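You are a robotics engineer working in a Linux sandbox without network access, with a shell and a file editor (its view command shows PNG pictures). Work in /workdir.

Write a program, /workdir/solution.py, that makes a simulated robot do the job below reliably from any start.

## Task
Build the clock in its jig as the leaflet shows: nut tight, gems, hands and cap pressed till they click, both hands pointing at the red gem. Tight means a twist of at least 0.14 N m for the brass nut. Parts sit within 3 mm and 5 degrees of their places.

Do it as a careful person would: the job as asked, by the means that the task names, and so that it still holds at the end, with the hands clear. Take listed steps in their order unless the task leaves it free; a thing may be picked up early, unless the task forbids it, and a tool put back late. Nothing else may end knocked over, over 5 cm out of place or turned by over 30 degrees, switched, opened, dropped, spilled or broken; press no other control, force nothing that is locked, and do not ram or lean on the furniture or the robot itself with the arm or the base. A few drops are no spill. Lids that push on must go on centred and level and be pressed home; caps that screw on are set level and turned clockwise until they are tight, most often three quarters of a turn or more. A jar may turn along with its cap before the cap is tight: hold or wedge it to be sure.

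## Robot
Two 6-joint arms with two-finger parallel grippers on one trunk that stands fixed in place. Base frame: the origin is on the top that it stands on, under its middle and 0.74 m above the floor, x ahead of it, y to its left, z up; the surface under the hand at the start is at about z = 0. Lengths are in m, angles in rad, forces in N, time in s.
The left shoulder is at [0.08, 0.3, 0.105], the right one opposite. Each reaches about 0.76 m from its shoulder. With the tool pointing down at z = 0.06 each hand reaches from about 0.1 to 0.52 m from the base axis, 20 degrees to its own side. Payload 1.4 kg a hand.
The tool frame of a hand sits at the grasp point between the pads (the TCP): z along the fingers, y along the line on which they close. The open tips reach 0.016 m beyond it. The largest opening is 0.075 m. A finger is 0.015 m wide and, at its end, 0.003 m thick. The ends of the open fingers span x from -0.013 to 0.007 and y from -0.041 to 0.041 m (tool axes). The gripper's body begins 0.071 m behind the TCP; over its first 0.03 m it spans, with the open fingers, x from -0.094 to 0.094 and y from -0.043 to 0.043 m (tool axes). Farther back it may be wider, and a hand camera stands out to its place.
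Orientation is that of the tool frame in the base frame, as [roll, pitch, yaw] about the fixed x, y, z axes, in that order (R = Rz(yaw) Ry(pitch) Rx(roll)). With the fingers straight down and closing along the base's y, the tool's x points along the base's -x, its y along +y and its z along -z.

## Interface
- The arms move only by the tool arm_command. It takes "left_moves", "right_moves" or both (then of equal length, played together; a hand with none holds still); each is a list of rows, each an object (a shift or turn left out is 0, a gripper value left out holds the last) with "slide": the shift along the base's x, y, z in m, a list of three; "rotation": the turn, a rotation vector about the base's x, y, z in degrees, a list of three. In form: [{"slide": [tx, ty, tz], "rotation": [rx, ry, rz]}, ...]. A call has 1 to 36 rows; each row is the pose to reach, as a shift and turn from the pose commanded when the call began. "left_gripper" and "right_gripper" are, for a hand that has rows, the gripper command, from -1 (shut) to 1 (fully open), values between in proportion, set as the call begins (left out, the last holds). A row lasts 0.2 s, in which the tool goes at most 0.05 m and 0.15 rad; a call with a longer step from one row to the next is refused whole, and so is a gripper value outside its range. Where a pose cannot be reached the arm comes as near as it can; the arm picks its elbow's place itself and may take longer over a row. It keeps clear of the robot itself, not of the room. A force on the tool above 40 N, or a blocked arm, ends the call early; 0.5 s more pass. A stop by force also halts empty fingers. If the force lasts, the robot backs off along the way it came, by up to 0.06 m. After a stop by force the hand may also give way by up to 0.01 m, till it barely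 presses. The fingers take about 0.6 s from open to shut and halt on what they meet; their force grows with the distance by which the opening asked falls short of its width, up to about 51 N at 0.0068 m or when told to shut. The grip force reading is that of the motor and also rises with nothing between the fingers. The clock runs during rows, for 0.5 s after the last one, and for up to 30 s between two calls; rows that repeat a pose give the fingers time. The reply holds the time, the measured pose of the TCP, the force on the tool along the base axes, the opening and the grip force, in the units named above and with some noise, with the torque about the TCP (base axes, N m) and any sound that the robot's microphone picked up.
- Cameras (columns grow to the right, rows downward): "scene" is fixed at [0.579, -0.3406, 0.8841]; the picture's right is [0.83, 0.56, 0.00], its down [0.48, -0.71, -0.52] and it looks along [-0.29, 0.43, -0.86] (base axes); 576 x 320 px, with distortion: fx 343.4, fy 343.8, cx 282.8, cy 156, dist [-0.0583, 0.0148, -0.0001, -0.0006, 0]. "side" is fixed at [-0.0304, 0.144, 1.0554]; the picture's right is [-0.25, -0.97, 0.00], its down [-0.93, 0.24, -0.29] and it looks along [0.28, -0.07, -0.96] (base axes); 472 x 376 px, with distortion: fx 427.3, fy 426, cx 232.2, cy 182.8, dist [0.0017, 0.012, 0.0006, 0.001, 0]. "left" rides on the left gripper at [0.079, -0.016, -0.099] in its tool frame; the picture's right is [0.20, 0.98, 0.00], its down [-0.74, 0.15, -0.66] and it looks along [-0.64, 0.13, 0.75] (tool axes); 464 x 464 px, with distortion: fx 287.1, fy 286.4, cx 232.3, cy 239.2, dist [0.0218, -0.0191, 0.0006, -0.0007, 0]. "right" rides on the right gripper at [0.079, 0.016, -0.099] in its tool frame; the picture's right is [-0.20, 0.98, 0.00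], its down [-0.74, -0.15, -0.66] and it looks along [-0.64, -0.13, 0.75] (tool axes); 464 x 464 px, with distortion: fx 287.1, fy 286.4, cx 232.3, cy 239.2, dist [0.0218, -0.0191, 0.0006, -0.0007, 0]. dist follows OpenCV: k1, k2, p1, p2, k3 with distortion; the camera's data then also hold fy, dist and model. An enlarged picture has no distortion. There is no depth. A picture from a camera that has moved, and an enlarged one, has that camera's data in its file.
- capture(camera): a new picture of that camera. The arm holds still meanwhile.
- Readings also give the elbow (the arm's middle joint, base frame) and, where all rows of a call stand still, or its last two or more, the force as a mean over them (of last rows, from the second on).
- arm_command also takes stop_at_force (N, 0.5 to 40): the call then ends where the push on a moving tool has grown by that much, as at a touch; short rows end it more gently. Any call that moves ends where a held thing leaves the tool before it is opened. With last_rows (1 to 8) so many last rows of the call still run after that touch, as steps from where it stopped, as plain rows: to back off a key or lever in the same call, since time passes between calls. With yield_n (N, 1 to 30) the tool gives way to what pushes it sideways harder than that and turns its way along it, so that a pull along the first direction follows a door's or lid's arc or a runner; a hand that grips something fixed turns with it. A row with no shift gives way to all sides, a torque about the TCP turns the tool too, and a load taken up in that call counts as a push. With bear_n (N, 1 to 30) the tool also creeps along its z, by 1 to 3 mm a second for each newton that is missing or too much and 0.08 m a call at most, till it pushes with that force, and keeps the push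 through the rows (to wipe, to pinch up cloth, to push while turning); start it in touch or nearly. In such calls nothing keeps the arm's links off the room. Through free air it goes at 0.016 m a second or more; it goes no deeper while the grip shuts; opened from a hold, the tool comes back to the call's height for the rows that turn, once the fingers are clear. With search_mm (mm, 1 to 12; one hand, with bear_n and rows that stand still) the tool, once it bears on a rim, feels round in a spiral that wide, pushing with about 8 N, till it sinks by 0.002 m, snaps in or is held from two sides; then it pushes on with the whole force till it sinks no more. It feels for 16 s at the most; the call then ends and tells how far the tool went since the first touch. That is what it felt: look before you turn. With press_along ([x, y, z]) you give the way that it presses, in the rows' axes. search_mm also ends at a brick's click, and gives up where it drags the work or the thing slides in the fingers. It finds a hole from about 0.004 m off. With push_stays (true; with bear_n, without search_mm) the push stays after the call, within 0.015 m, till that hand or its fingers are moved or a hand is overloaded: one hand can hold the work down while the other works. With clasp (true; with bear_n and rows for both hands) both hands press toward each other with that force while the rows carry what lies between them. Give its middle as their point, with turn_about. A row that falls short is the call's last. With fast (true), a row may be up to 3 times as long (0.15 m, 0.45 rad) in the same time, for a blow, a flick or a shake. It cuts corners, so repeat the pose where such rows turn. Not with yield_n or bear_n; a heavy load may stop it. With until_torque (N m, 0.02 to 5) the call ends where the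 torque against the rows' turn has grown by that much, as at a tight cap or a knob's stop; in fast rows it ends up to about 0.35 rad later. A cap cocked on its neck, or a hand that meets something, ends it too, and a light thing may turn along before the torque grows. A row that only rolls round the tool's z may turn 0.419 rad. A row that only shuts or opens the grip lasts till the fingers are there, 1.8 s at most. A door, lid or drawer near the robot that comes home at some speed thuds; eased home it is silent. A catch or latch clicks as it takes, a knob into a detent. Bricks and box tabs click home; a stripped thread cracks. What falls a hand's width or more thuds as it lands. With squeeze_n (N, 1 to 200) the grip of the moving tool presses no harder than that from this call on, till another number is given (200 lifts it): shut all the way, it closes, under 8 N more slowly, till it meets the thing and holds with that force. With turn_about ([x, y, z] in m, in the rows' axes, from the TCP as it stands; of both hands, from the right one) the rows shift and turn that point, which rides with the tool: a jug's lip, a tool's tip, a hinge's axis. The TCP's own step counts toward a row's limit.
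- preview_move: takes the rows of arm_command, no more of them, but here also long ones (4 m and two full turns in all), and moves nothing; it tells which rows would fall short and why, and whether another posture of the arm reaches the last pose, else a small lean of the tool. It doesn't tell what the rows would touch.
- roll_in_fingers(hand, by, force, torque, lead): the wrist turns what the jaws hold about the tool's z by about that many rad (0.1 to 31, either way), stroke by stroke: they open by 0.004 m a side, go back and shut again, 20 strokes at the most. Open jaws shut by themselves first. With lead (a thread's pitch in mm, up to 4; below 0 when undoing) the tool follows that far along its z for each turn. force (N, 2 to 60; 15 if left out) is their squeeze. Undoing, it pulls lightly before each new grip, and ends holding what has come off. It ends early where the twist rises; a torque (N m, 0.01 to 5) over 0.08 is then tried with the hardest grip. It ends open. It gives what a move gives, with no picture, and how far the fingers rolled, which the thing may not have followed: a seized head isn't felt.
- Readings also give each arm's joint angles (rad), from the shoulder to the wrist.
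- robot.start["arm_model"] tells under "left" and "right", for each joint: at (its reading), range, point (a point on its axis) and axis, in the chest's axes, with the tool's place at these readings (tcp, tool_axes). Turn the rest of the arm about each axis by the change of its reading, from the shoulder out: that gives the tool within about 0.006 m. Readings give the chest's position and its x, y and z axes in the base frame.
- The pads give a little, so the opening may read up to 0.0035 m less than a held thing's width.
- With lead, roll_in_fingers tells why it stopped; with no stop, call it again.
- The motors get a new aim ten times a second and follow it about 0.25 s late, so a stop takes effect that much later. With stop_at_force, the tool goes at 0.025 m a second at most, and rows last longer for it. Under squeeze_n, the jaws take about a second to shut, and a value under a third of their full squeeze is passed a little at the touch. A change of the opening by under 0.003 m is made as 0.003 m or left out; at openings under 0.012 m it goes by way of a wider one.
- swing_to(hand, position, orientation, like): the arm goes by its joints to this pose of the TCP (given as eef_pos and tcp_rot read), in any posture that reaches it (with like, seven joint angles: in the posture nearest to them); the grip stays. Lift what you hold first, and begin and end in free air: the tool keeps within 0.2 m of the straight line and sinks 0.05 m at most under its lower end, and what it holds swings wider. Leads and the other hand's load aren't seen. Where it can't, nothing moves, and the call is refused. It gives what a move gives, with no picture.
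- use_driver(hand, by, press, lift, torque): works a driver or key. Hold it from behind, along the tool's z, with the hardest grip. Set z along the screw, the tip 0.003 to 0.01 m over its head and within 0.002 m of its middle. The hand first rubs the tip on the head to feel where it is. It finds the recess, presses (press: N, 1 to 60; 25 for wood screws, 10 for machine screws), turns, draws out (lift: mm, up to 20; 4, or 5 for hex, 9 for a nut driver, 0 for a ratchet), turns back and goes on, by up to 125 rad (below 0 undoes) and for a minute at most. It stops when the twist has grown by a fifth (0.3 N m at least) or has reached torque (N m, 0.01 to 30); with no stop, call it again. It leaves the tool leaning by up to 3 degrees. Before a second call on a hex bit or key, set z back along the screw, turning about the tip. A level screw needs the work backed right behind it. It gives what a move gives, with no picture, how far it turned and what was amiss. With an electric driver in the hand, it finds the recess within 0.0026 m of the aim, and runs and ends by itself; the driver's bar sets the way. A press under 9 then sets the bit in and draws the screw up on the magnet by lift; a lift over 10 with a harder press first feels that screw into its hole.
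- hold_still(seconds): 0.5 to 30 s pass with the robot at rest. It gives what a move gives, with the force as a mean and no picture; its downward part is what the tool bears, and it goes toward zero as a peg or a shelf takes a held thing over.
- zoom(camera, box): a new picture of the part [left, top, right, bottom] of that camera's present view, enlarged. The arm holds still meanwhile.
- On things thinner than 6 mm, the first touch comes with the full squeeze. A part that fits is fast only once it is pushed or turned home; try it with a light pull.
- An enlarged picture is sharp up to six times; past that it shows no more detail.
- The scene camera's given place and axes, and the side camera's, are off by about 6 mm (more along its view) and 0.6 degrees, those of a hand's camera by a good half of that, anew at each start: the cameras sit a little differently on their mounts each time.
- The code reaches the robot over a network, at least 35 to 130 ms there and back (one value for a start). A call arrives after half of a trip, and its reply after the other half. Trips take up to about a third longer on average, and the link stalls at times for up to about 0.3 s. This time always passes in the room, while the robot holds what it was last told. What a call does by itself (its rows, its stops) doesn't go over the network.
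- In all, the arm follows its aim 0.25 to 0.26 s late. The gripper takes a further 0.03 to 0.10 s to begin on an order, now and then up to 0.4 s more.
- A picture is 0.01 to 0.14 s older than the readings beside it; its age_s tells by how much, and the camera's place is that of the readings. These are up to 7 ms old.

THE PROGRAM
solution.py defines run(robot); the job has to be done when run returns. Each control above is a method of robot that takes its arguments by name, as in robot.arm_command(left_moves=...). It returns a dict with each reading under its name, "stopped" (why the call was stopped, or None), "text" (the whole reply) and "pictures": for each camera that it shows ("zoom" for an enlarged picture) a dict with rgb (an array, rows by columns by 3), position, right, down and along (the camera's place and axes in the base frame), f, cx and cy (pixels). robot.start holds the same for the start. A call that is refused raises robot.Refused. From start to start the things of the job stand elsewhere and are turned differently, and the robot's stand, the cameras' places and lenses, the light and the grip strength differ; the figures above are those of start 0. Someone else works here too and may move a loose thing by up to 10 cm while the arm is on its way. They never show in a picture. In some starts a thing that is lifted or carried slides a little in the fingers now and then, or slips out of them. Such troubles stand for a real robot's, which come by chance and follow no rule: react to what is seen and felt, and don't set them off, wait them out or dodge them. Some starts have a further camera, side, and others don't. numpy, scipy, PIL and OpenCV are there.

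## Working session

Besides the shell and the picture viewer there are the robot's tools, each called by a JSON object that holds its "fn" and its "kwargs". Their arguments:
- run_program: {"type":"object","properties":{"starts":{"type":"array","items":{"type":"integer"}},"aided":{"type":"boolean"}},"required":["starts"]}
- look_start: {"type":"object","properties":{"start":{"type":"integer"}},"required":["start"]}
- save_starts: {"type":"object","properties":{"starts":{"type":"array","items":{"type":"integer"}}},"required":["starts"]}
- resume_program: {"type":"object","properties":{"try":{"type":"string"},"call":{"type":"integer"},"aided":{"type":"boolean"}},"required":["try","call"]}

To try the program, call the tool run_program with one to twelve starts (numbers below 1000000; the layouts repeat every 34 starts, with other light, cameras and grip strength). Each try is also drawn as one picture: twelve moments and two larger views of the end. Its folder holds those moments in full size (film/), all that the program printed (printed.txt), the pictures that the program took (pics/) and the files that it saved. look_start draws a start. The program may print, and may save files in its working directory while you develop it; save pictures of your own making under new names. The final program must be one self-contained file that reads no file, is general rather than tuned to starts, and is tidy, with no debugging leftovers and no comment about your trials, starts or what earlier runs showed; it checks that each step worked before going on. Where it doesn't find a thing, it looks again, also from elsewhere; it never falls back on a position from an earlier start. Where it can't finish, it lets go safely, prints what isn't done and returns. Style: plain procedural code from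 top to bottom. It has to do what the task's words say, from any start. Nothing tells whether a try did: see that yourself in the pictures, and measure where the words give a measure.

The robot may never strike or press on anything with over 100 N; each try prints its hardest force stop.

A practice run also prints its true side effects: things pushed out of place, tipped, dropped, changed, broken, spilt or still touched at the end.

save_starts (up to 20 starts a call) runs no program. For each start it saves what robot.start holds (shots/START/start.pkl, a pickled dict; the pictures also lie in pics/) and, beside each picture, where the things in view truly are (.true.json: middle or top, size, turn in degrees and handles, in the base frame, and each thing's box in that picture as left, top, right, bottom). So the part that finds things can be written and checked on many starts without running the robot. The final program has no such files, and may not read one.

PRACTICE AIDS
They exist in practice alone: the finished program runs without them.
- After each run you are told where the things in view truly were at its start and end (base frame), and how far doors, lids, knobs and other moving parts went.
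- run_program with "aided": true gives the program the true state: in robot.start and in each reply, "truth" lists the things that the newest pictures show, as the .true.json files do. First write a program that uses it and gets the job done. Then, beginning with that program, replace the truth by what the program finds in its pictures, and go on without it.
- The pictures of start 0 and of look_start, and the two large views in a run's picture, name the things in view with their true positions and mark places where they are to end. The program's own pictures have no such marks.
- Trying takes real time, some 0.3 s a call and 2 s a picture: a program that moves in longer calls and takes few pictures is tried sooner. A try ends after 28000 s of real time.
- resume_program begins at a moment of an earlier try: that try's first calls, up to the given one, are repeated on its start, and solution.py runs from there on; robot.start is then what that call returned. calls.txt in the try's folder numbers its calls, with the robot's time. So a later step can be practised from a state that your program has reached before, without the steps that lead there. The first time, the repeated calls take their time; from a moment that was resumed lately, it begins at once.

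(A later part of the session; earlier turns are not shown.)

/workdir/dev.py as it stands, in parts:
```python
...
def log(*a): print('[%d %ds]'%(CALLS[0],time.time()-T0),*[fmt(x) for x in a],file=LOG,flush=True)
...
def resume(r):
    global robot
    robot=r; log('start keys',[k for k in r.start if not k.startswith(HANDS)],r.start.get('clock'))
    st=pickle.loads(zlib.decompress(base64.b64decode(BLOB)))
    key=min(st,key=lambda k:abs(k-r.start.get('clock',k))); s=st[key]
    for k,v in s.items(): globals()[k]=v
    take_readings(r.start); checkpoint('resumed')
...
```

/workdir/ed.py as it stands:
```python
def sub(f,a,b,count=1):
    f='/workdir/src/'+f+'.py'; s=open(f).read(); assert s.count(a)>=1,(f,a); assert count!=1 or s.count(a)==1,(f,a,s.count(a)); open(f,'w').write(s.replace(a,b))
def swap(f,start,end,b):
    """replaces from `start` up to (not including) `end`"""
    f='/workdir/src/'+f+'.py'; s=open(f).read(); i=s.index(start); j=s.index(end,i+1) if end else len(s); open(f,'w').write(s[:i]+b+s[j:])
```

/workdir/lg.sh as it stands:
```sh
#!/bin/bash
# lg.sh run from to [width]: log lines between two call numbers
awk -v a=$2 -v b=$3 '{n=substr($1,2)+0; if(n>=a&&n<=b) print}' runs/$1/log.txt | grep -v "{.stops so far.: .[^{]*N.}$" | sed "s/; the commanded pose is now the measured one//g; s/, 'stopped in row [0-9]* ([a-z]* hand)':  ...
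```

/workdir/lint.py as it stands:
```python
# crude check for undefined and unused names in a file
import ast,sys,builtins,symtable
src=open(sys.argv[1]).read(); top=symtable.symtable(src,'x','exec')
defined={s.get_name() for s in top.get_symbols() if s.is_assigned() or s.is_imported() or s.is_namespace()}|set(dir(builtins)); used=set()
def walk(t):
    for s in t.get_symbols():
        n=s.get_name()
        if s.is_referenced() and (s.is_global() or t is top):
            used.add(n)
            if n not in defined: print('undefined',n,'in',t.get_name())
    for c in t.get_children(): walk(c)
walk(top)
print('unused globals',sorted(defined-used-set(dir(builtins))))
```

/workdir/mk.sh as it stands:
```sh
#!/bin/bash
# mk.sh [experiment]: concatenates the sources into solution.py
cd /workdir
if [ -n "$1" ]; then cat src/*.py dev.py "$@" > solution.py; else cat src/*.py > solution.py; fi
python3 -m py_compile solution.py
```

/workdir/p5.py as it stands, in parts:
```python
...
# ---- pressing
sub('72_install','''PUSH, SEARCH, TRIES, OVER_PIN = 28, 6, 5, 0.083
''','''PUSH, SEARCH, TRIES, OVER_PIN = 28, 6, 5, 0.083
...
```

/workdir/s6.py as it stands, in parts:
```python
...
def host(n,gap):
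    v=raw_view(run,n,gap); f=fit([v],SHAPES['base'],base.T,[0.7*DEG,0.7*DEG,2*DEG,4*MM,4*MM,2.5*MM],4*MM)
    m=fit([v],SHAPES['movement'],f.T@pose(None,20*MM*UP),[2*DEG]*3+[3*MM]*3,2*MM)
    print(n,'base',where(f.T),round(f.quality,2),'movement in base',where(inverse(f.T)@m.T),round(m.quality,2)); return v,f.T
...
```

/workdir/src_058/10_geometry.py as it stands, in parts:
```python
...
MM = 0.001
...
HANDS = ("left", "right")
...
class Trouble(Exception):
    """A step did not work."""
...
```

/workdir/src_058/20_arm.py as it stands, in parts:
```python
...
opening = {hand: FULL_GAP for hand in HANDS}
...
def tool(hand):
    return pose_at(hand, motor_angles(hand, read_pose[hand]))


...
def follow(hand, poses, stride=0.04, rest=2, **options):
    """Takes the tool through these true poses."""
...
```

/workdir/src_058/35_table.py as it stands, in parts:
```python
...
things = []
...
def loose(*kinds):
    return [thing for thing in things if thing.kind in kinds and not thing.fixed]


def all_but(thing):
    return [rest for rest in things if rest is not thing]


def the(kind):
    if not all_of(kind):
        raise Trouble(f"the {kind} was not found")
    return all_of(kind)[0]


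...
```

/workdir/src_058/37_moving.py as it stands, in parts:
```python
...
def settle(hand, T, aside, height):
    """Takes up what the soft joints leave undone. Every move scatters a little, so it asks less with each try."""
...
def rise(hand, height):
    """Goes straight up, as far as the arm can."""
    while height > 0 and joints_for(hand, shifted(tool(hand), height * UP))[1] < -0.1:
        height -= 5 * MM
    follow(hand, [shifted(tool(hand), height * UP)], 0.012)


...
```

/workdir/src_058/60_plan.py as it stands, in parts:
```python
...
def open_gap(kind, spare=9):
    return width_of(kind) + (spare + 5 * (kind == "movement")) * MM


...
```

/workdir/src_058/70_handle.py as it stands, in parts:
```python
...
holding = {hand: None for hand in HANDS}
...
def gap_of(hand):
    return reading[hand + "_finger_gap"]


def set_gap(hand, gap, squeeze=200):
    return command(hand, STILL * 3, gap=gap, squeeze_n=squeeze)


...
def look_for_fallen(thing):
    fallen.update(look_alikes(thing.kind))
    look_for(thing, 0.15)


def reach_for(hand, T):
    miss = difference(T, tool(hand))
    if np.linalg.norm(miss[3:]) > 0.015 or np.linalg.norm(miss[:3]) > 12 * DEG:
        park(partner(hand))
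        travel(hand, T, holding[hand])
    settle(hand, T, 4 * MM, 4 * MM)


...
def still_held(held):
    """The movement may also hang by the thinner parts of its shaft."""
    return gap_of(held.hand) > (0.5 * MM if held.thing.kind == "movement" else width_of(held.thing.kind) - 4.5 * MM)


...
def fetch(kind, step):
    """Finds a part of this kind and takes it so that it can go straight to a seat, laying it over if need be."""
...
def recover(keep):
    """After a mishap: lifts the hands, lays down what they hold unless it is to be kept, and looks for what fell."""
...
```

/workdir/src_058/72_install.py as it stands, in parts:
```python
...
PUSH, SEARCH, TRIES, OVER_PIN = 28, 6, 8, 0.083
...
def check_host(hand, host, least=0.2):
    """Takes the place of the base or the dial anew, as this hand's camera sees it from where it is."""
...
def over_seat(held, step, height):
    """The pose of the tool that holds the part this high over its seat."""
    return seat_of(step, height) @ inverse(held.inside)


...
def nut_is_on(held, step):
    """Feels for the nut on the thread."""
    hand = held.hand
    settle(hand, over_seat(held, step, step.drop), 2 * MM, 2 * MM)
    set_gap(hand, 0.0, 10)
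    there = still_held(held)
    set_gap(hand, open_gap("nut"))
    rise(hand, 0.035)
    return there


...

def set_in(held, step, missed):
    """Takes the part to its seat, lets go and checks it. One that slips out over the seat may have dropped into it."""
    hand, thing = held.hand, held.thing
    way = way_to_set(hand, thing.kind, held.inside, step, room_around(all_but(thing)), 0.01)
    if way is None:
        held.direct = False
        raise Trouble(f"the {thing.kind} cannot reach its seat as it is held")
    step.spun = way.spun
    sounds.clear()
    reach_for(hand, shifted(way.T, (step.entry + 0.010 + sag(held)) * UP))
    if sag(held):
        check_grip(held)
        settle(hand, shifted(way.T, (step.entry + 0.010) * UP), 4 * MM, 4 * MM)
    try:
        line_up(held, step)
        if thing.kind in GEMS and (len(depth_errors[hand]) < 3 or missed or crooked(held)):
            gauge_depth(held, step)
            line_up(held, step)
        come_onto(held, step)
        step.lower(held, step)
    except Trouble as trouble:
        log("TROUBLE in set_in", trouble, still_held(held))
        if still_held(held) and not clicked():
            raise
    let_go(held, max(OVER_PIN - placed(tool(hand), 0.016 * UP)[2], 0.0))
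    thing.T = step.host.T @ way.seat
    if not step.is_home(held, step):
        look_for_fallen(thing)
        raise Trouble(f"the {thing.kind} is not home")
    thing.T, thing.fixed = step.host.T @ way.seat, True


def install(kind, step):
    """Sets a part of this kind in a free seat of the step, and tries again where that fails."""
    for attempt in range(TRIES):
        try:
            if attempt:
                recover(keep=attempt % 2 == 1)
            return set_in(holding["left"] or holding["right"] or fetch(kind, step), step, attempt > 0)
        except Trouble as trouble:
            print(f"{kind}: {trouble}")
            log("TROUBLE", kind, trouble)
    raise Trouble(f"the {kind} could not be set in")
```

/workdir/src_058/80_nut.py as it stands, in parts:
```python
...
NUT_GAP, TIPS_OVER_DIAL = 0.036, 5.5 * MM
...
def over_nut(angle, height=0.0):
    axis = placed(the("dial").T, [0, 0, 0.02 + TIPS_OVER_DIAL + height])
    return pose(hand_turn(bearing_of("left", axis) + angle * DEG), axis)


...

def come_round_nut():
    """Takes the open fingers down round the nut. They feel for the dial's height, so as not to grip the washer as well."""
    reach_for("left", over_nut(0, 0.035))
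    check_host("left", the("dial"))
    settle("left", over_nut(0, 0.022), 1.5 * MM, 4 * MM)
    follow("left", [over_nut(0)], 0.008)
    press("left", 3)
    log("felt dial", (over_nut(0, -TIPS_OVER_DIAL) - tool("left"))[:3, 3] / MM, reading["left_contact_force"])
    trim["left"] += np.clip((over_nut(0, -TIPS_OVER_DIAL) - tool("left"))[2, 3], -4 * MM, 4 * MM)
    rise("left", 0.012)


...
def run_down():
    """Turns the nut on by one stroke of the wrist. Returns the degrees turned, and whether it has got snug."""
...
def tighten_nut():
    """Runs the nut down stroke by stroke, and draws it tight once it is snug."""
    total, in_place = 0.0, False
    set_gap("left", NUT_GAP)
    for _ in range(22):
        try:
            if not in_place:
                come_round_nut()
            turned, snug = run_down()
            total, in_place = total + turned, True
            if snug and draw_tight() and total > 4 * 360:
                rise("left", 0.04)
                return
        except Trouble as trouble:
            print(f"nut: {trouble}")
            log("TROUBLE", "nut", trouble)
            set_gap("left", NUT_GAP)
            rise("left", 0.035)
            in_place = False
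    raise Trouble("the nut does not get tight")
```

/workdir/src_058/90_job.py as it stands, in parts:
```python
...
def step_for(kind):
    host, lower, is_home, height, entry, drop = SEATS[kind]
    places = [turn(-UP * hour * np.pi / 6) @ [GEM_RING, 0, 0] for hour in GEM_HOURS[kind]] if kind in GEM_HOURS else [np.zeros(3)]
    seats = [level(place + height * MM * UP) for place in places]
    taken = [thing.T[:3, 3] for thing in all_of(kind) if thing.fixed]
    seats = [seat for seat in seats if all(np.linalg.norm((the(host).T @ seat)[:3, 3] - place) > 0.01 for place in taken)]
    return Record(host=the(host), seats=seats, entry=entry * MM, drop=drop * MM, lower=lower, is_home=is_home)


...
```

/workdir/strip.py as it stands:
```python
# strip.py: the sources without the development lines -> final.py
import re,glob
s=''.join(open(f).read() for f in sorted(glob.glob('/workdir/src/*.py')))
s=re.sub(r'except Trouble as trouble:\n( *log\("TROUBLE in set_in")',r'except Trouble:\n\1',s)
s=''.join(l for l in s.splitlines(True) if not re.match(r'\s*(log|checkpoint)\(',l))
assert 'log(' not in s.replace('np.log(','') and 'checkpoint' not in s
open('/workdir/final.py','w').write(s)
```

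View /workdir/v/a.png

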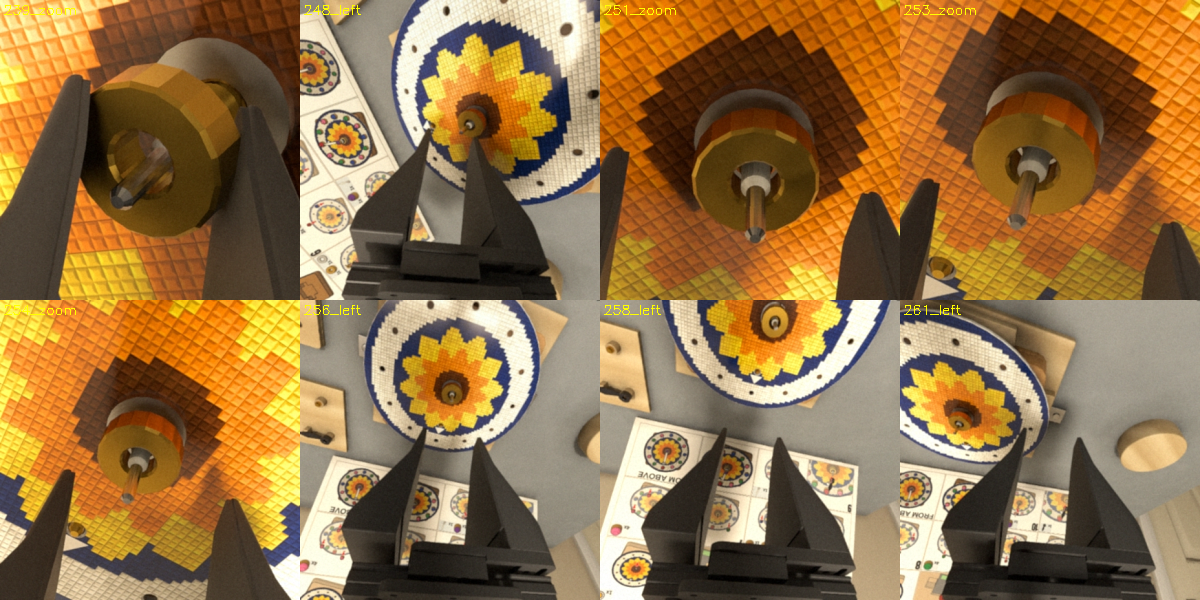

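```bash
cd /workdir && ls -ld --time-style=full-iso runs/058* runs/057* runs/056_start17[4-9] | awk '{print $7,$9}' | cut -c1-8,19-; cat src/50_search.py src/37_moving.py
```

```text
14:42:44 runs/056_start174
14:44:15 runs/056_start175
14:38:49 runs/056_start176
14:56:15 runs/056_start177
14:37:54 runs/056_start178
15:32:40 runs/056_start179
20:19:19 runs/057_start154
20:24:19 runs/057_start158
20:21:51 runs/057_start167
20:18:27 runs/057_start178
20:24:00 runs/057_start181
20:19:50 runs/057_start183
20:23:35 runs/057_start184
20:31:47 runs/057_start77
21:34:15 runs/058_start186
21:15:19 runs/058_start187
21:35:42 runs/058_start188
21:32:13 runs/058_start189


# ---------------------------------------------------------------- looking round

surveyed = []


def look_from_above(hand, point, aside=0.0):
    """A view of the point, or None where the arm doesn't get to one."""
    T = viewpoint(hand, point, room_around(things), aside=aside)
    if T is None:
        return None
    try:
        park(partner(hand))
        travel(hand, T)
    except Trouble as trouble:
        print(f"looking round: {trouble}")
        log("TROUBLE", "looking", trouble)
        rise(hand, 0.03)
        return None
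    return take(hand)


def lies_on(plate, thing):
    return np.all(np.abs(placed(inverse(plate.T), centre(thing))[:2]) < corners_of(plate.kind).max(0)[:2])


def check_plates(view, fresh=None):
    """Takes the places of the tray and the board anew, for they slide. What lies on them moves along, but for a part just seen."""
    for plate in loose(*PLATES):
        shape = SHAPES[plate.kind]
        if (plate.T[:3, 3] - view.eye) @ view.T[:3, 2] < 0.02 or share_in_sight(view, shape, plate.T) < 0.25:
            continue
        found = fit([view], shape, plate.T, [0.5 * DEG, 0.5 * DEG, 2 * DEG, 5 * MM, 5 * MM, 2 * MM], 7 * MM)
        pushed = refind(view, plate.kind, plate.T, LEVEL, 0.03)
        found = pushed if pushed and pushed.quality > found.quality + 0.15 else found
        log("plate", plate.kind, found is pushed, found.quality, dm(difference(found.T, plate.T)))
        if found.quality > 0.55:
            change = flat_at(found.T, 0) @ inverse(plate.T)
            for thing in [thing for thing in loose(*SMALL) if thing is not fresh and lies_on(plate, thing)] + [plate]:
                thing.T = change @ thing.T


def search(kinds, near, seen=(), within=1.0, spacing=0.31):
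    """Looks over the table, nearest to a point first, till one more thing of these kinds is noted."""
    spots, floors = [0.28, the("base").T[1, 3], 0] + grid([0.24, 0.44, 0], 0.04), floor_map()
    spots[:, 2] = height_at(floors, spots)
    spots = spots[(spots[:, 2] < 0.05) & (np.linalg.norm((spots - near)[:, :2], axis=1) < within)]
    views, known = list(seen), len(loose(*kinds))
    while len(loose(*kinds)) == known:
        for view in views:
            sight = spots - view.eye
            well_seen = in_sight(view, spots, 8 * MM) & (np.linalg.norm(sight, axis=1) < spacing) & (unit(sight) @ view.T[:3, 2] > 0.8)
            spots = spots[~well_seen | hidden(floors, view.eye, spots + 4 * MM * UP)]
        if not len(spots):
            return False
        spots = spots[np.argsort(np.linalg.norm((spots - near)[:, :2], axis=1))]
        spot, spots = spots[0], spots[1:]
        hand = min(HANDS, key=lambda hand: abs(np.linalg.norm(spot - ARM_BASE[hand]) - 0.25))
        views = list(filter(None, [look_from_above(hand, spot)]))
        for view in views:
            check_plates(view)
        for kind in set(kinds) & set(LARGE):
            find_large(views, kind, LEVEL)
        find_small(views, set(kinds) & fallen)
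        log("search", kinds, spot / MM, len(views), [(thing.kind, where(thing.T)) for thing in loose(*kinds)])
    return True


def survey():
    """Calibrates both arms and their cameras, and notes where everything lies."""
    for hand in HANDS:
        mount_given[hand] = inverse(read_pose[hand]) @ camera_pose(robot.start["pictures"][hand])
        first = view_of(hand, robot.start["pictures"][hand])
        lenses[hand] = Record(K=first.K, dist=first.dist, size=np.array(first.rgb.shape[1::-1]))
        follow(hand, [shifted(tool(hand), [-0.03, 0, 0.15 - tool(hand)[2, 3]])], gap=FULL_GAP)
    views = []
    for hand, bearings in (("right", (-10, 30, 70)), ("left", (-70, -30, 10, 50))):
        for bearing in np.array(bearings) * DEG:
            travel(hand, pose(hand_turn(bearing, 3 * DEG), placed(level(ARM_BASE[hand], bearing), [0.21, 0, 0.175])))
            views.append(take(hand))
        own = views[-len(bearings):]
        learn_colour_cast(own)
        find_fingers([refreshed(view) for view in own])
        if hand == "right":
            park(hand)
    for kind in ("base", "tray", "dial"):
        find_large([refreshed(view) for view in views], kind, ROUGH)
    base = the("base").T[:3, 3]
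    # Only points to aim the cameras at: what the sweep did not show is first looked for beside the jig, then searched for everywhere.
    dial = the("dial").T[:3, 3] if all_of("dial") else base + [0.04, 0.27, 0.03]
    tray = the("tray").T[:3, 3] + TRAY_TOP * UP if all_of("tray") else base + [-0.04, -0.23, 0]
    board = base + [0.12, -0.24, BOARD_TOP]
    for hand, point, aside in (("left", dial, 50), ("left", dial, -40), ("left", base + BASE_TOP * UP, 50), ("left", base + BASE_TOP * UP, -50),
                               ("left", tray, 0), ("left", board, 0), ("right", base + BASE_TOP * UP, 0), ("right", tray, -50),
                               ("right", tray, 50), ("right", board, 0), ("right", board + [-0.09, -0.13, 0], 0)):
        views += filter(None, [look_from_above(hand, point, aside * DEG)])
    take_bearings(views, (0.03, 6 * MM))
    for seen_from_afar in all_of("tray"):
        forget(seen_from_afar)
    for kind in ("dial", "tray", "board"):
        if not all_of(kind):
            find_large(views[7:], kind, LEVEL)
    take_bearings(views, (3 * MM,))
    for kind, near in (("dial", dial), ("tray", tray), ("board", board)):
        if not all_of(kind):
            search([kind], near)
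    the("base").fixed = True
    find_leaflet(views)
    find_small(views)
    log("survey", [(thing.kind, where(thing.T)) for thing in things])
    surveyed.extend(views)


# ---------------------------------------------------------------- moving clear of things

SHOULDER = np.eye(6)[1]
LIFTS = (0, 0.06, 0.12, 0.2, 0.3, 0.45)
lenses = {}


def corners_of(kind):
    return np.concatenate([piece.points for piece in SHAPES[kind]])


def gripper_points(gap):
    """Points on the finger ends and on the rest of the gripper, in the tool frame."""
    half = gap / 2 / MM
    ends = [(x, side * (half + y), z) for z, heel, thick in ((16, -6, 3), (9, -11.6, 4.2), (2, -17.3, 5.4), (-11.3, -28, 7.7))
            for x in np.linspace(heel, 6.5, 4) for y in (0, thick) for side in (1, -1)]
    rest = [(x, side * (half + y), z) for x, y, z in ((-53, 13, -35), (-23, 15, -35), (7, 17, -35), (7, 27, -58), (-23, 20, -58), (-53, 13, -58), (-94, 4, -62))
            for side in (1, -1)]
    rest += [(-96, y, -55) for y in (-43, -25, 0, 25, 43)]
    rest += [(x, side * y, z) for x, y in ((-94, 25), (-70, 43), (-44, 43), (-18, 43), (8, 43), (45, 20)) for side in (1, 0, -1) for z in (-71, -86, -101)]
    rest += [(x, y, z) for x in (78, 95, 112) for y in (-33, 0, 33) for z in (-98, -115, -132)]
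    rest += [(x, y, z) for x in (-82, -63, -44, -25, -6) for y in (-40, 0, 40) for z in (-120, -140, -160, -180, -200)]
    return np.array(ends) * MM, np.array(rest) * MM


def clearance(heights, points):
    return np.min(points[..., 2] - height_at(heights, points))


def room_around(among, margin=10 * MM):
    return Record(fine=height_map(among, 1.5 * MM), wide=height_map(among, margin))


def fits(room, T, gap):
    ends, rest = gripper_points(gap)
    return clearance(room.fine, placed(T, ends)) > 0.3 * MM and clearance(room.wide, placed(T, rest)) > 4 * MM


def joint_way(hand, corners, step):
    way = []
    for a, b in zip(corners, corners[1:]):
        count = int(np.ceil(np.abs(b - a).max() / step))
        way += [pose_at(hand, a + (b - a) * (i + 1) / count) for i in range(count)]
        way += way[-1:]
    return way


def from_foot(T):
    """The way to the fingers from the middle of the zone that the robot keeps free round its nearer foot."""
    return placed(T, [0, 0, -0.02]) - [0, np.sign(T[1, 3]) * 0.3, 0]


def clear_of_foot(T):
    """Two poses that lead from T away from the robot's foot if it is close to that: straight up, then outward."""
    short = max(0.195 - np.linalg.norm(from_foot(T)), 0)
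    return shifted(T, short * UP), shifted(T, short * (UP + unit(from_foot(T) * [1, 1, 0])))


def sag(held):
    """How far what is held may slide down in the fingers on its way."""
    return 0.02 if held and held.thing.kind == "movement" else 0.0


def way_to(hand, T, held, step):
    """Poses that lead to T by the joints, lifted at the shoulder as far as it takes to pass over everything."""
    leaving, arriving = clear_of_foot(tool(hand)), clear_of_foot(T)
    first, last = joints_for(hand, leaving[1])[0], joints_for(hand, arriving[1])[0]
    points = np.concatenate(gripper_points(opening[hand]) + ((placed(held.inside, corners_of(held.thing.kind)),) if held else ()))
    heights = height_map([thing for thing in things if not held or thing is not held.thing], 15 * MM)
    best = (-np.inf, None)
    for up, down in sorted(((a, b) for a in LIFTS for b in LIFTS), key=sum):
        corners = [first, first - up * SHOULDER, last - down * SHOULDER, last]
        clear = min(clearance(heights, placed(at, points)) for at in [pose_at(hand, corners[1])] + joint_way(hand, corners[1:3], 0.04))
        best = max(best, (clear, corners), key=lambda entry: entry[0])
        if clear > 15 * MM + sag(held):
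            break
    return [*leaving, *joint_way(hand, best[1], step), arriving[0], T]


def travel(hand, T, held=None):
    trim[hand] = 0.0
    follow(hand, way_to(hand, T, held, 0.09), rest=1)
    if np.linalg.norm((tool(hand) - T)[:3, 3]) > 0.035:
        raise Trouble(f"the {hand} hand does not get to its aim")


def settle(hand, T, aside, height):
    """Takes up what the soft joints leave undone. Every move scatters a little, so it asks less with each try."""
    for moves in range(10):
        miss = difference(T, tool(hand))
        if np.linalg.norm(miss / [3 * DEG, 3 * DEG, 3 * DEG, aside, aside, height]) < 1.1 ** moves:
            return True
        if moves > 2 and np.linalg.norm(miss[3:]) > 12 * MM:
            raise Trouble(f"the {hand} hand does not get to its aim")
        follow(hand, [T], 0.01)
        if np.linalg.norm(reading[hand + "_contact_force"]) > 20:
            raise Trouble(f"something is in the way of the {hand} hand")
    return False


def rise(hand, height):
    """Goes straight up, as far as the arm can."""
    while height > 0 and joints_for(hand, shifted(tool(hand), height * UP))[1] < -0.1:
        height -= 5 * MM
    follow(hand, [shifted(tool(hand), height * UP)], 0.012)


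def park(hand):
    q = np.array([90 * DEG if hand == "left" else -90 * DEG, 0.15, 1.45, 1.35, 0, 0])
    if np.abs(joints_for(hand, tool(hand))[0] - q).max() > 0.2:
        travel(hand, pose_at(hand, q))


def bearing_of(hand, point):
    return np.arctan2(*(point - ARM_BASE[hand])[1::-1])


def viewpoint(hand, point, room, distance=0.22, aside=0.0):
    """A tool pose from which the hand's camera sees the point clear of the fingers, or None."""
    poses = []
    for lean in np.arange(-10, 61, 10) * DEG:
        for heading in np.arange(-100, 101, 20) * DEG:
            for away in np.array([1, 0.85, 1.2, 1.4]) * distance:
                R = hand_turn(bearing_of(hand, point) + heading, lean)
                T = pose(R, point - R @ placed(mount(hand), away * unit(np.array([0, -0.4, 1]))))
                screened = hidden(room.fine, (T @ mount(hand))[:3, 3], point[None] + 0.015 * UP)[0]
                poses.append((abs(heading - aside) + 1.5 * abs(lean) + 2 * abs(away / distance - 1) + 2 * screened, T))
    for _, T in sorted(poses, key=lambda entry: entry[0]):
        if joints_for(hand, T)[1] > 0.06 and np.linalg.norm(from_foot(T)) > 0.2 and fits(room, shifted(T, -0.02 * UP), FULL_GAP):
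            return T
    return None


def take(hand, box=None):
    picture = call("capture", camera=hand)["pictures"][hand] if box is None else call("zoom", camera=hand, box=box)["pictures"]["zoom"]
    return view_of(hand, picture)


def close_up(hand, point, radius):
    """An enlarged picture of what lies within radius of the point."""
    lens, size = lenses[hand], lenses[hand].size
    lens.T = tool(hand) @ mount(hand)
    lens.eye = lens.T[:3, 3]
    half = int(np.clip(radius / pixel_size(lens, point), size.min() / 12, size.min() / 2))
    middle = np.clip(project(lens, point), half, size - half).astype(int)
    return take(hand, [int(edge) for edge in (*(middle - half), *(middle + half))])
```

```bash
cd /workdir && cat > /tmp/e.py <<'EOF'
from ed import *
sub('72_install','''    """Feels for the nut on the thread."""
    hand = held.hand
    settle(hand, over_seat(held, step, step.drop), 2 * MM, 2 * MM)
    set_gap(hand, 0.0, 10)
    there = still_held(held)
    set_gap(hand, open_gap("nut"))
    rise(hand, 0.035)
    return there
''','''    """Feels for the nut on the thread with the upright fingers of the left hand."""
    held.hand = "left"
    come_over_nut()
    follow("left", [over_nut(0, 3 * MM)], 0.008)
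    settle("left", over_nut(0, 3 * MM), 2 * MM, 2 * MM)
    set_gap("left", 0.0, 10)
    there = still_held(held)
    log("nut felt", gap_of("left") / MM)
    set_gap("left", NUT_GAP)
    rise("left", 0.032)
    return there
''')
sub('80_nut','''def come_round_nut():
    """Takes the open fingers down round the nut. They feel for the dial's height, so as not to grip the washer as well."""
    reach_for("left", over_nut(0, 0.035))
    check_host("left", the("dial"))
    settle("left", over_nut(0, 0.022), 1.5 * MM, 4 * MM)
''','''def come_over_nut():
    set_gap("left", NUT_GAP)
    reach_for("left", over_nut(0, 0.035))
    check_host("left", the("dial"))
    settle("left", over_nut(0, 0.022), 1.5 * MM, 4 * MM)


def come_round_nut():
    """Takes the open fingers down round the nut. They feel for the dial's height, so as not to grip the washer as well."""
    come_over_nut()
''')
sub('80_nut','''    total, in_place = 0.0, False
    set_gap("left", NUT_GAP)
''','''    total, in_place = 0.0, False
''')
sub('72_install','''def set_in(held, step, missed):''','''def check_home(held, step):
    """Checks a part that has been let go, and notes it as built in. Where the check itself is upset, the hand backs off and begins it again."""
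    for _ in range(3):
        try:
            if not step.is_home(held, step):
                break
            held.thing.T, held.thing.fixed = step.host.T @ step.seat, True
            things[:] = all_but(held.thing) + [held.thing]
            return True
        except Trouble as trouble:
            print(f"{held.thing.kind}: {trouble}")
            log("TROUBLE", "checking", trouble)
            set_gap(held.hand, open_gap(held.thing.kind))
            rise(held.hand, 0.03)
    return False


def set_in(held, step, missed):''')
sub('72_install','''    step.spun = way.spun
''','''    step.seat, step.spun = way.seat, way.spun
''')
sub('72_install','''    thing.T = step.host.T @ way.seat
    if not step.is_home(held, step):
        look_for_fallen(thing)
        raise Trouble(f"the {thing.kind} is not home")
    thing.T, thing.fixed = step.host.T @ way.seat, True
''','''    thing.T = step.host.T @ step.seat
    if not check_home(held, step):
        look_for_fallen(thing)
        raise Trouble(f"the {thing.kind} is not home")
''')
sub('72_install','''    for attempt in range(TRIES):
        try:
            if attempt:
                recover(keep=attempt % 2 == 1)
            return set_in(holding["left"] or holding["right"] or fetch(kind, step), step, attempt > 0)
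''','''    held = None
    for attempt in range(TRIES):
        try:
            if attempt:
                recover(keep=attempt % 2 == 1)
            if kind == "nut" and held and not loose(kind) and check_home(held, step):  # it has dropped onto the thread
                return
            held = holding["left"] or holding["right"] or fetch(kind, step)
            return set_in(held, step, attempt > 0)
''')
sub('90_job','''seats=seats, entry''','''seats=seats, seat=seats[0], entry''')
EOF
PYTHONPATH=. python3 /tmp/e.py; grep -n "def all_but" -A3 src/*.py; grep -n "def loose" -A3 src/*.py; grep -n "def forget" -A4 src/*.py; cat res.py dev.py; ls runs/057_start184/ | head -30; ./lg.sh 057_start184 190 215 | cut -c1-170
```

```text
src/35_table.py:28:def all_but(thing):
src/35_table.py-29-    return [rest for rest in things if rest is not thing]
src/35_table.py-30-
src/35_table.py-31-
src/35_table.py:24:def loose(*kinds):
src/35_table.py-25-    return [thing for thing in things if thing.kind in kinds and not thing.fixed]
src/35_table.py-26-
src/35_table.py-27-
src/35_table.py:43:def forget(thing):
src/35_table.py-44-    things[:] = all_but(thing)
src/35_table.py-45-
src/35_table.py-46-
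src/35_table.py-47-def cells(points):
# res.py run:call [run:call ...] -> blob.py with the checkpoints, keyed by clock
from vis import *
import zlib,base64
out={}
for a in sys.argv[1:]:
    run,n=a.split(':'); n=int(n); R=state(run,n)
    for c in R.calls[:n]:
        if isinstance(c[2],dict): take_readings(c[2])
    clock=[c[2]['clock'] for c in R.calls[:n] if isinstance(c[2],dict) and 'clock' in c[2]][-1]
    out[clock]=pickle.loads(pickle.dumps({k:globals()[k] for k in ('things','arm_error','mount_error','mount_given','table_colour','opening','lenses','reading','read_pose','trim','holding','fallen','NAME')}))
    print(a,'-> call',len(open(R.dir+'/calls.txt').readlines())-len(R.calls)+n,clock,[(t.kind,t.fixed) for t in things if t.fixed])
open('blob.py','w').write('BLOB=%r\n'%base64.b64encode(zlib.compress(pickle.dumps(out))))
import pickle, time, base64, zlib, traceback
LOG=open('log.txt','w'); REC=open('rec.pkl','wb'); CALLS=[0]; T0=time.time(); T1=[]
def fmt(x):
    if isinstance(x,np.ndarray): return np.round(x,1).tolist() if x.ndim==1 else where(x)
    return round(float(x),2) if isinstance(x,(float,np.floating)) else x
def where(T): return '(%.1f %.1f %.1f y%.1f t%.1f)'%(*T[:3,3]/MM,yaw_of(T)/DEG,tilt_of(T)/DEG)
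def log(*a): print('[%d %ds]'%(CALLS[0],time.time()-T0),*[fmt(x) for x in a],file=LOG,flush=True)
def dm(d): return 'r%s s%s'%(np.round(d[:3]/DEG,1).tolist(),np.round(d[3:]/MM,1).tolist())
def slim(r): return {**r,'pictures':{k:{**p,'rgb':None} for k,p in r.get('pictures',{}).items()}}
plain_call=call
def call(control,**a):
    if CALLS[0]==0 and REC.tell()==0: pickle.dump(robot.start,REC)
    CALLS[0]+=1
    if not T1: T1.append(time.time())
    if time.time()-T1[0]>globals().get('LIMIT',5400): log('TIMEOUT'); raise SystemError('out of real time')
    try: r=plain_call(control,**a)
    except Trouble as e:
        pickle.dump((control,a,str(e)),REC); REC.flush(); log('REFUSED',e); raise
    pickle.dump((control,a,slim(r)),REC); REC.flush()
    extra={k:v for k,v in r.items() if 'cx and cy' not in k and not k.startswith(HANDS+('chest',)) and k not in('text','clock','pictures','truth','arm_model','taken','stops so far') and v is not None}
    for k in r:
        if 'out of reach' in k: extra[k[:20]]=str(r[k])[-70:]
    if extra: log('  >',control,{k:v for k,v in a.items() if 'moves' not in k},extra)
    return r
STATE=('things','fixes','arm_error','mount_error','mount_given','table_colour','opening','lenses','reading','read_pose','trim','holding','fallen','depth_errors','failed_picks','false_sightings','NAME')
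NAME={}
def checkpoint(name):
    log('CHECKPOINT',name); NAME['n']=name if name!='resumed' else NAME.get('n'); pickle.dump({k:globals()[k] for k in STATE},open('state_%d.pkl'%CALLS[0],'wb'))
def resume(r):
    global robot
    robot=r; log('start keys',[k for k in r.start if not k.startswith(HANDS)],r.start.get('clock'))
    st=pickle.loads(zlib.decompress(base64.b64decode(BLOB)))
    key=min(st,key=lambda k:abs(k-r.start.get('clock',k))); s=st[key]
    for k,v in s.items(): globals()[k]=v
    take_readings(r.start); checkpoint('resumed')
def go_on(r):
    resume(r); todo=list(JOB); the('base').fixed=True
    for t in things:
        if t.fixed and t.kind in todo: todo.remove(t.kind)
    try:
        if NAME.get('n')=='nut on': tighten_nut(); checkpoint('nut')
        while todo and todo[0] not in globals().get('UNTIL',()):
            if todo[0] not in globals().get('SKIP',()): do(todo[0]); checkpoint(todo[0])
            todo.pop(0)
    except Trouble as e: log('STOPPED',e); print('stopped',e)
    clear_hands(); print('not done',todo)
plain_run=run
def run(r):
    try: plain_run(r)
    except Exception as e:
        log('CRASH',traceback.format_exc()); print('CRASH',repr(e)[:200],NAME)
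calls.txt
film
film.png
log.txt
pics
printed.txt
rec.pkl
solution.py
state_127.pkl
state_159.pkl
state_168.pkl
state_43.pkl
state_89.pkl
[190 477s] host dial q 0.58 r[-0.0,-0.1,-0.2] s[-0.1,-0.8,0.1]
[191 477s] in hand steel washer q 0.68 s 0.61 r[-0.3,0.1,-0.4] s[0.1,-0.0,-0.2] [7.9,0.2,7.4]
[191 477s] off [0.4,0.9,40.5] 0.46
[193 480s] onto [0.5,-1.2,36.6]
[196 484s] onto [-0.0,1.2,33.9]
[196 484s] INJECT stray
[197 486s] ring [-3.0,5.0,28.2]
[198 488s] ring [-0.6,1.6,24.8]
[199 490s] ring [-0.3,-0.0,19.3]
[200 493s] ring [-1.1,0.3,12.7]
[201 493s] in hand steel washer q 0.74 s 0.6 r[-0.2,0.3,-0.2] s[-0.3,0.1,0.5] [7.6,0.3,7.9]
[201 493s] ring at [-0.8,-0.1,12.3] 0.44
[204 496s] host dial q 0.62 r[-0.1,0.0,-0.2] s[-0.2,-0.5,0.6]
[205 496s] lies steel washer (-0.5 0.5 0.1 y3.0 t3.9) 0.33 -0.75
[211 504s] pressed on top [3.1,-5.9,5.1] [0.5,-0.7,2.9]
[215 510s] host dial q 0.6 r[0.1,0.1,-0.0] s[-0.7,0.2,-0.5]
```

```bash
cd /workdir && ./lg.sh 057_start184 168 176 | cut -c1-170; sed -n 200,206p runs/057_start184/calls.txt; python3 res.py 057_start184:168; cat > exp.py <<'EOF'
def run(r):
    resume(r); the('base').fixed=True
    thing=the('steel washer'); step=step_for('steel washer'); step.spun=step.seat
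    hand=min(HANDS,key=lambda h: np.linalg.norm((tool(h)-step.host.T)[:3,3]))
    opening[hand]=open_gap('steel washer')
    held=Record(hand=hand,thing=thing); thing.T=step.host.T@step.seat
    try:
        print('washer home',check_home(held,step))
        step=step_for('nut'); install('nut',step); print('nut on',the('nut').fixed)
        come_round_nut(); print(run_down()); rise('left',0.04)
    except Exception as e: print('stopped',repr(e)); log(traceback.format_exc())
EOF
./mk.sh blob.py exp.py
```

```text
[168 448s] CHECKPOINT dial
[168 449s] plan steel washer (395.1 -103.9 18.0 y6.9 t0.1) left (393.9 -102.6 30.5 y130.8 t155.1) lean 25.0 direct True rough False 0.9 gap 37.0
[174 457s] inspect left steel washer (400.1 -105.3 17.2 y2.7 t0.4) q 0.75 s 0.83 moved [5.0,-1.4,-0.9] sunk 0.91
200 434.9 s arm_command
201 435.0 s zoom
202 436.2 s arm_command
203 437.8 s arm_command
204 437.9 s capture
205 438.0 s zoom
206 439.5 s arm_command
057_start184:168 -> call 168 386.9 [('base', True), ('dial', True), ('rubber washer', True), ('movement', True)]
```

{"fn": "resume_program", "kwargs": {"try": "057_start184", "call": 203}}

```text
start 184: the program ran to its end; ended at 542 s after 71 calls; force stops 0; side effects: none; picture: runs/059_start184/film.png
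truly, at the start (base frame, m): clock movement middle [0.135, 0.194, 0.027], turned -179.0 degrees; rubber washer middle [0.41, -0.051, 0.02], turned -88.0 degrees; clock dial middle [0.384, 0.398, 0.032], turned -121.0 degrees; steel washer middle [0.412, -0.101, 0.019], turned -88.0 degrees; brass nut middle [0.414, -0.151, 0.022], turned -88.0 degrees; hour hand middle [0.471, -0.062, 0.022], turned -178.0 degrees; minute hand middle [0.475, -0.171, 0.022], turned -178.0 degrees; centre cap middle [0.382, -0.187, 0.006], turned 75.0 degrees; green gem middle [0.292, -0.085, 0.017], turned -90.0 degrees; pink gem middle [0.332, -0.125, 0.017], turned -90.0 degrees; blue gem middle [0.098, 0.053, 0.008], turned 115.0 degrees; green gem middle [0.202, -0.137, 0.008], turned -21.0 degrees; pink gem middle [0.212, -0.187, 0.009], turned -162.0 degrees; blue gem middle [0.38, -0.066, 0.009], turned 88.0 degrees; green gem middle [0.11, -0.017, 0.009], turned 35.0 degrees; pink gem middle [0.199, 0.007, 0.009], turned 94.0 degrees
truly, at the end (base frame, m): clock movement middle [0.331, 0.13, 0.047], turned -90.0 degrees; rubber washer middle [0.337, 0.131, 0.038], turned 24.0 degrees; clock dial middle [0.337, 0.131, 0.042], turned -91.0 degrees; steel washer middle [0.337, 0.131, 0.045], turned -60.0 degrees; brass nut middle [0.337, 0.13, 0.055], turned 97.0 degrees; hour hand middle [0.473, -0.061, 0.022], turned -179.0 degrees; minute hand middle [0.477, -0.171, 0.022], turned -178.0 degrees; centre cap middle [0.382, -0.187, 0.006], turned 75.0 degrees; green gem middle [0.292, -0.085, 0.017], turned -90.0 degrees; pink gem middle [0.332, -0.125, 0.017], turned -90.0 degrees; blue gem middle [0.098, 0.053, 0.008], turned 115.0 degrees; green gem middle [0.202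, -0.137, 0.008], turned -21.0 degrees; pink gem middle [0.212, -0.187, 0.009], turned -162.0 degrees; blue gem middle [0.38, -0.066, 0.009], turned 88.0 degrees; green gem middle [0.11, -0.017, 0.009], turned 35.0 degrees; pink gem middle [0.199, 0.007, 0.009], turned 94.0 degrees
washer home True
nut on True
(np.float64(208.79710420728065), False)
```

```bash
cd /workdir; ./lg.sh 059_start184 0 80 | grep -E "lies|pressed|nut felt|felt dial|TROUB|nut grip" | cut -c1-150; python3 strip.py && cp final.py solution.py && python3 lint.py solution.py; cp -r src src_060; grep -n "def check_home" -A16 solution.py
```

```text
[2 263s] lies steel washer (-0.0 0.3 4.8 y1.8 t10.2) 0.34 -0.78
[12 274s] pressed on top [-2.0,1.3,3.3] [2.5,-1.9,9.5]
[17 282s] lies steel washer (0.3 1.2 -0.3 y0.0 t0.6) 0.76 0.81
[56 327s] nut felt 20.2
[64 336s] felt dial [-1.3,0.1,-1.6] [1.2,0.1,3.6]
[68 344s] nut grip 21.1 [0.7,-0.9,0.9]
unused globals ['_', 'run']
2100:def check_home(held, step):
2101-    """Checks a part that has been let go, and notes it as built in. Where the check itself is upset, the hand backs off and begins it again."""
2102-    for _ in range(3):
2103-        try:
2104-            if not step.is_home(held, step):
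2105-                break
2106-            held.thing.T, held.thing.fixed = step.host.T @ step.seat, True
2107-            things[:] = all_but(held.thing) + [held.thing]
2108-            return True
2109-        except Trouble as trouble:
2110-            print(f"{held.thing.kind}: {trouble}")
2111-            set_gap(held.hand, open_gap(held.thing.kind))
2112-            rise(held.hand, 0.03)
2113-    return False
2114-
2115-
2116-def set_in(held, step, missed):
```

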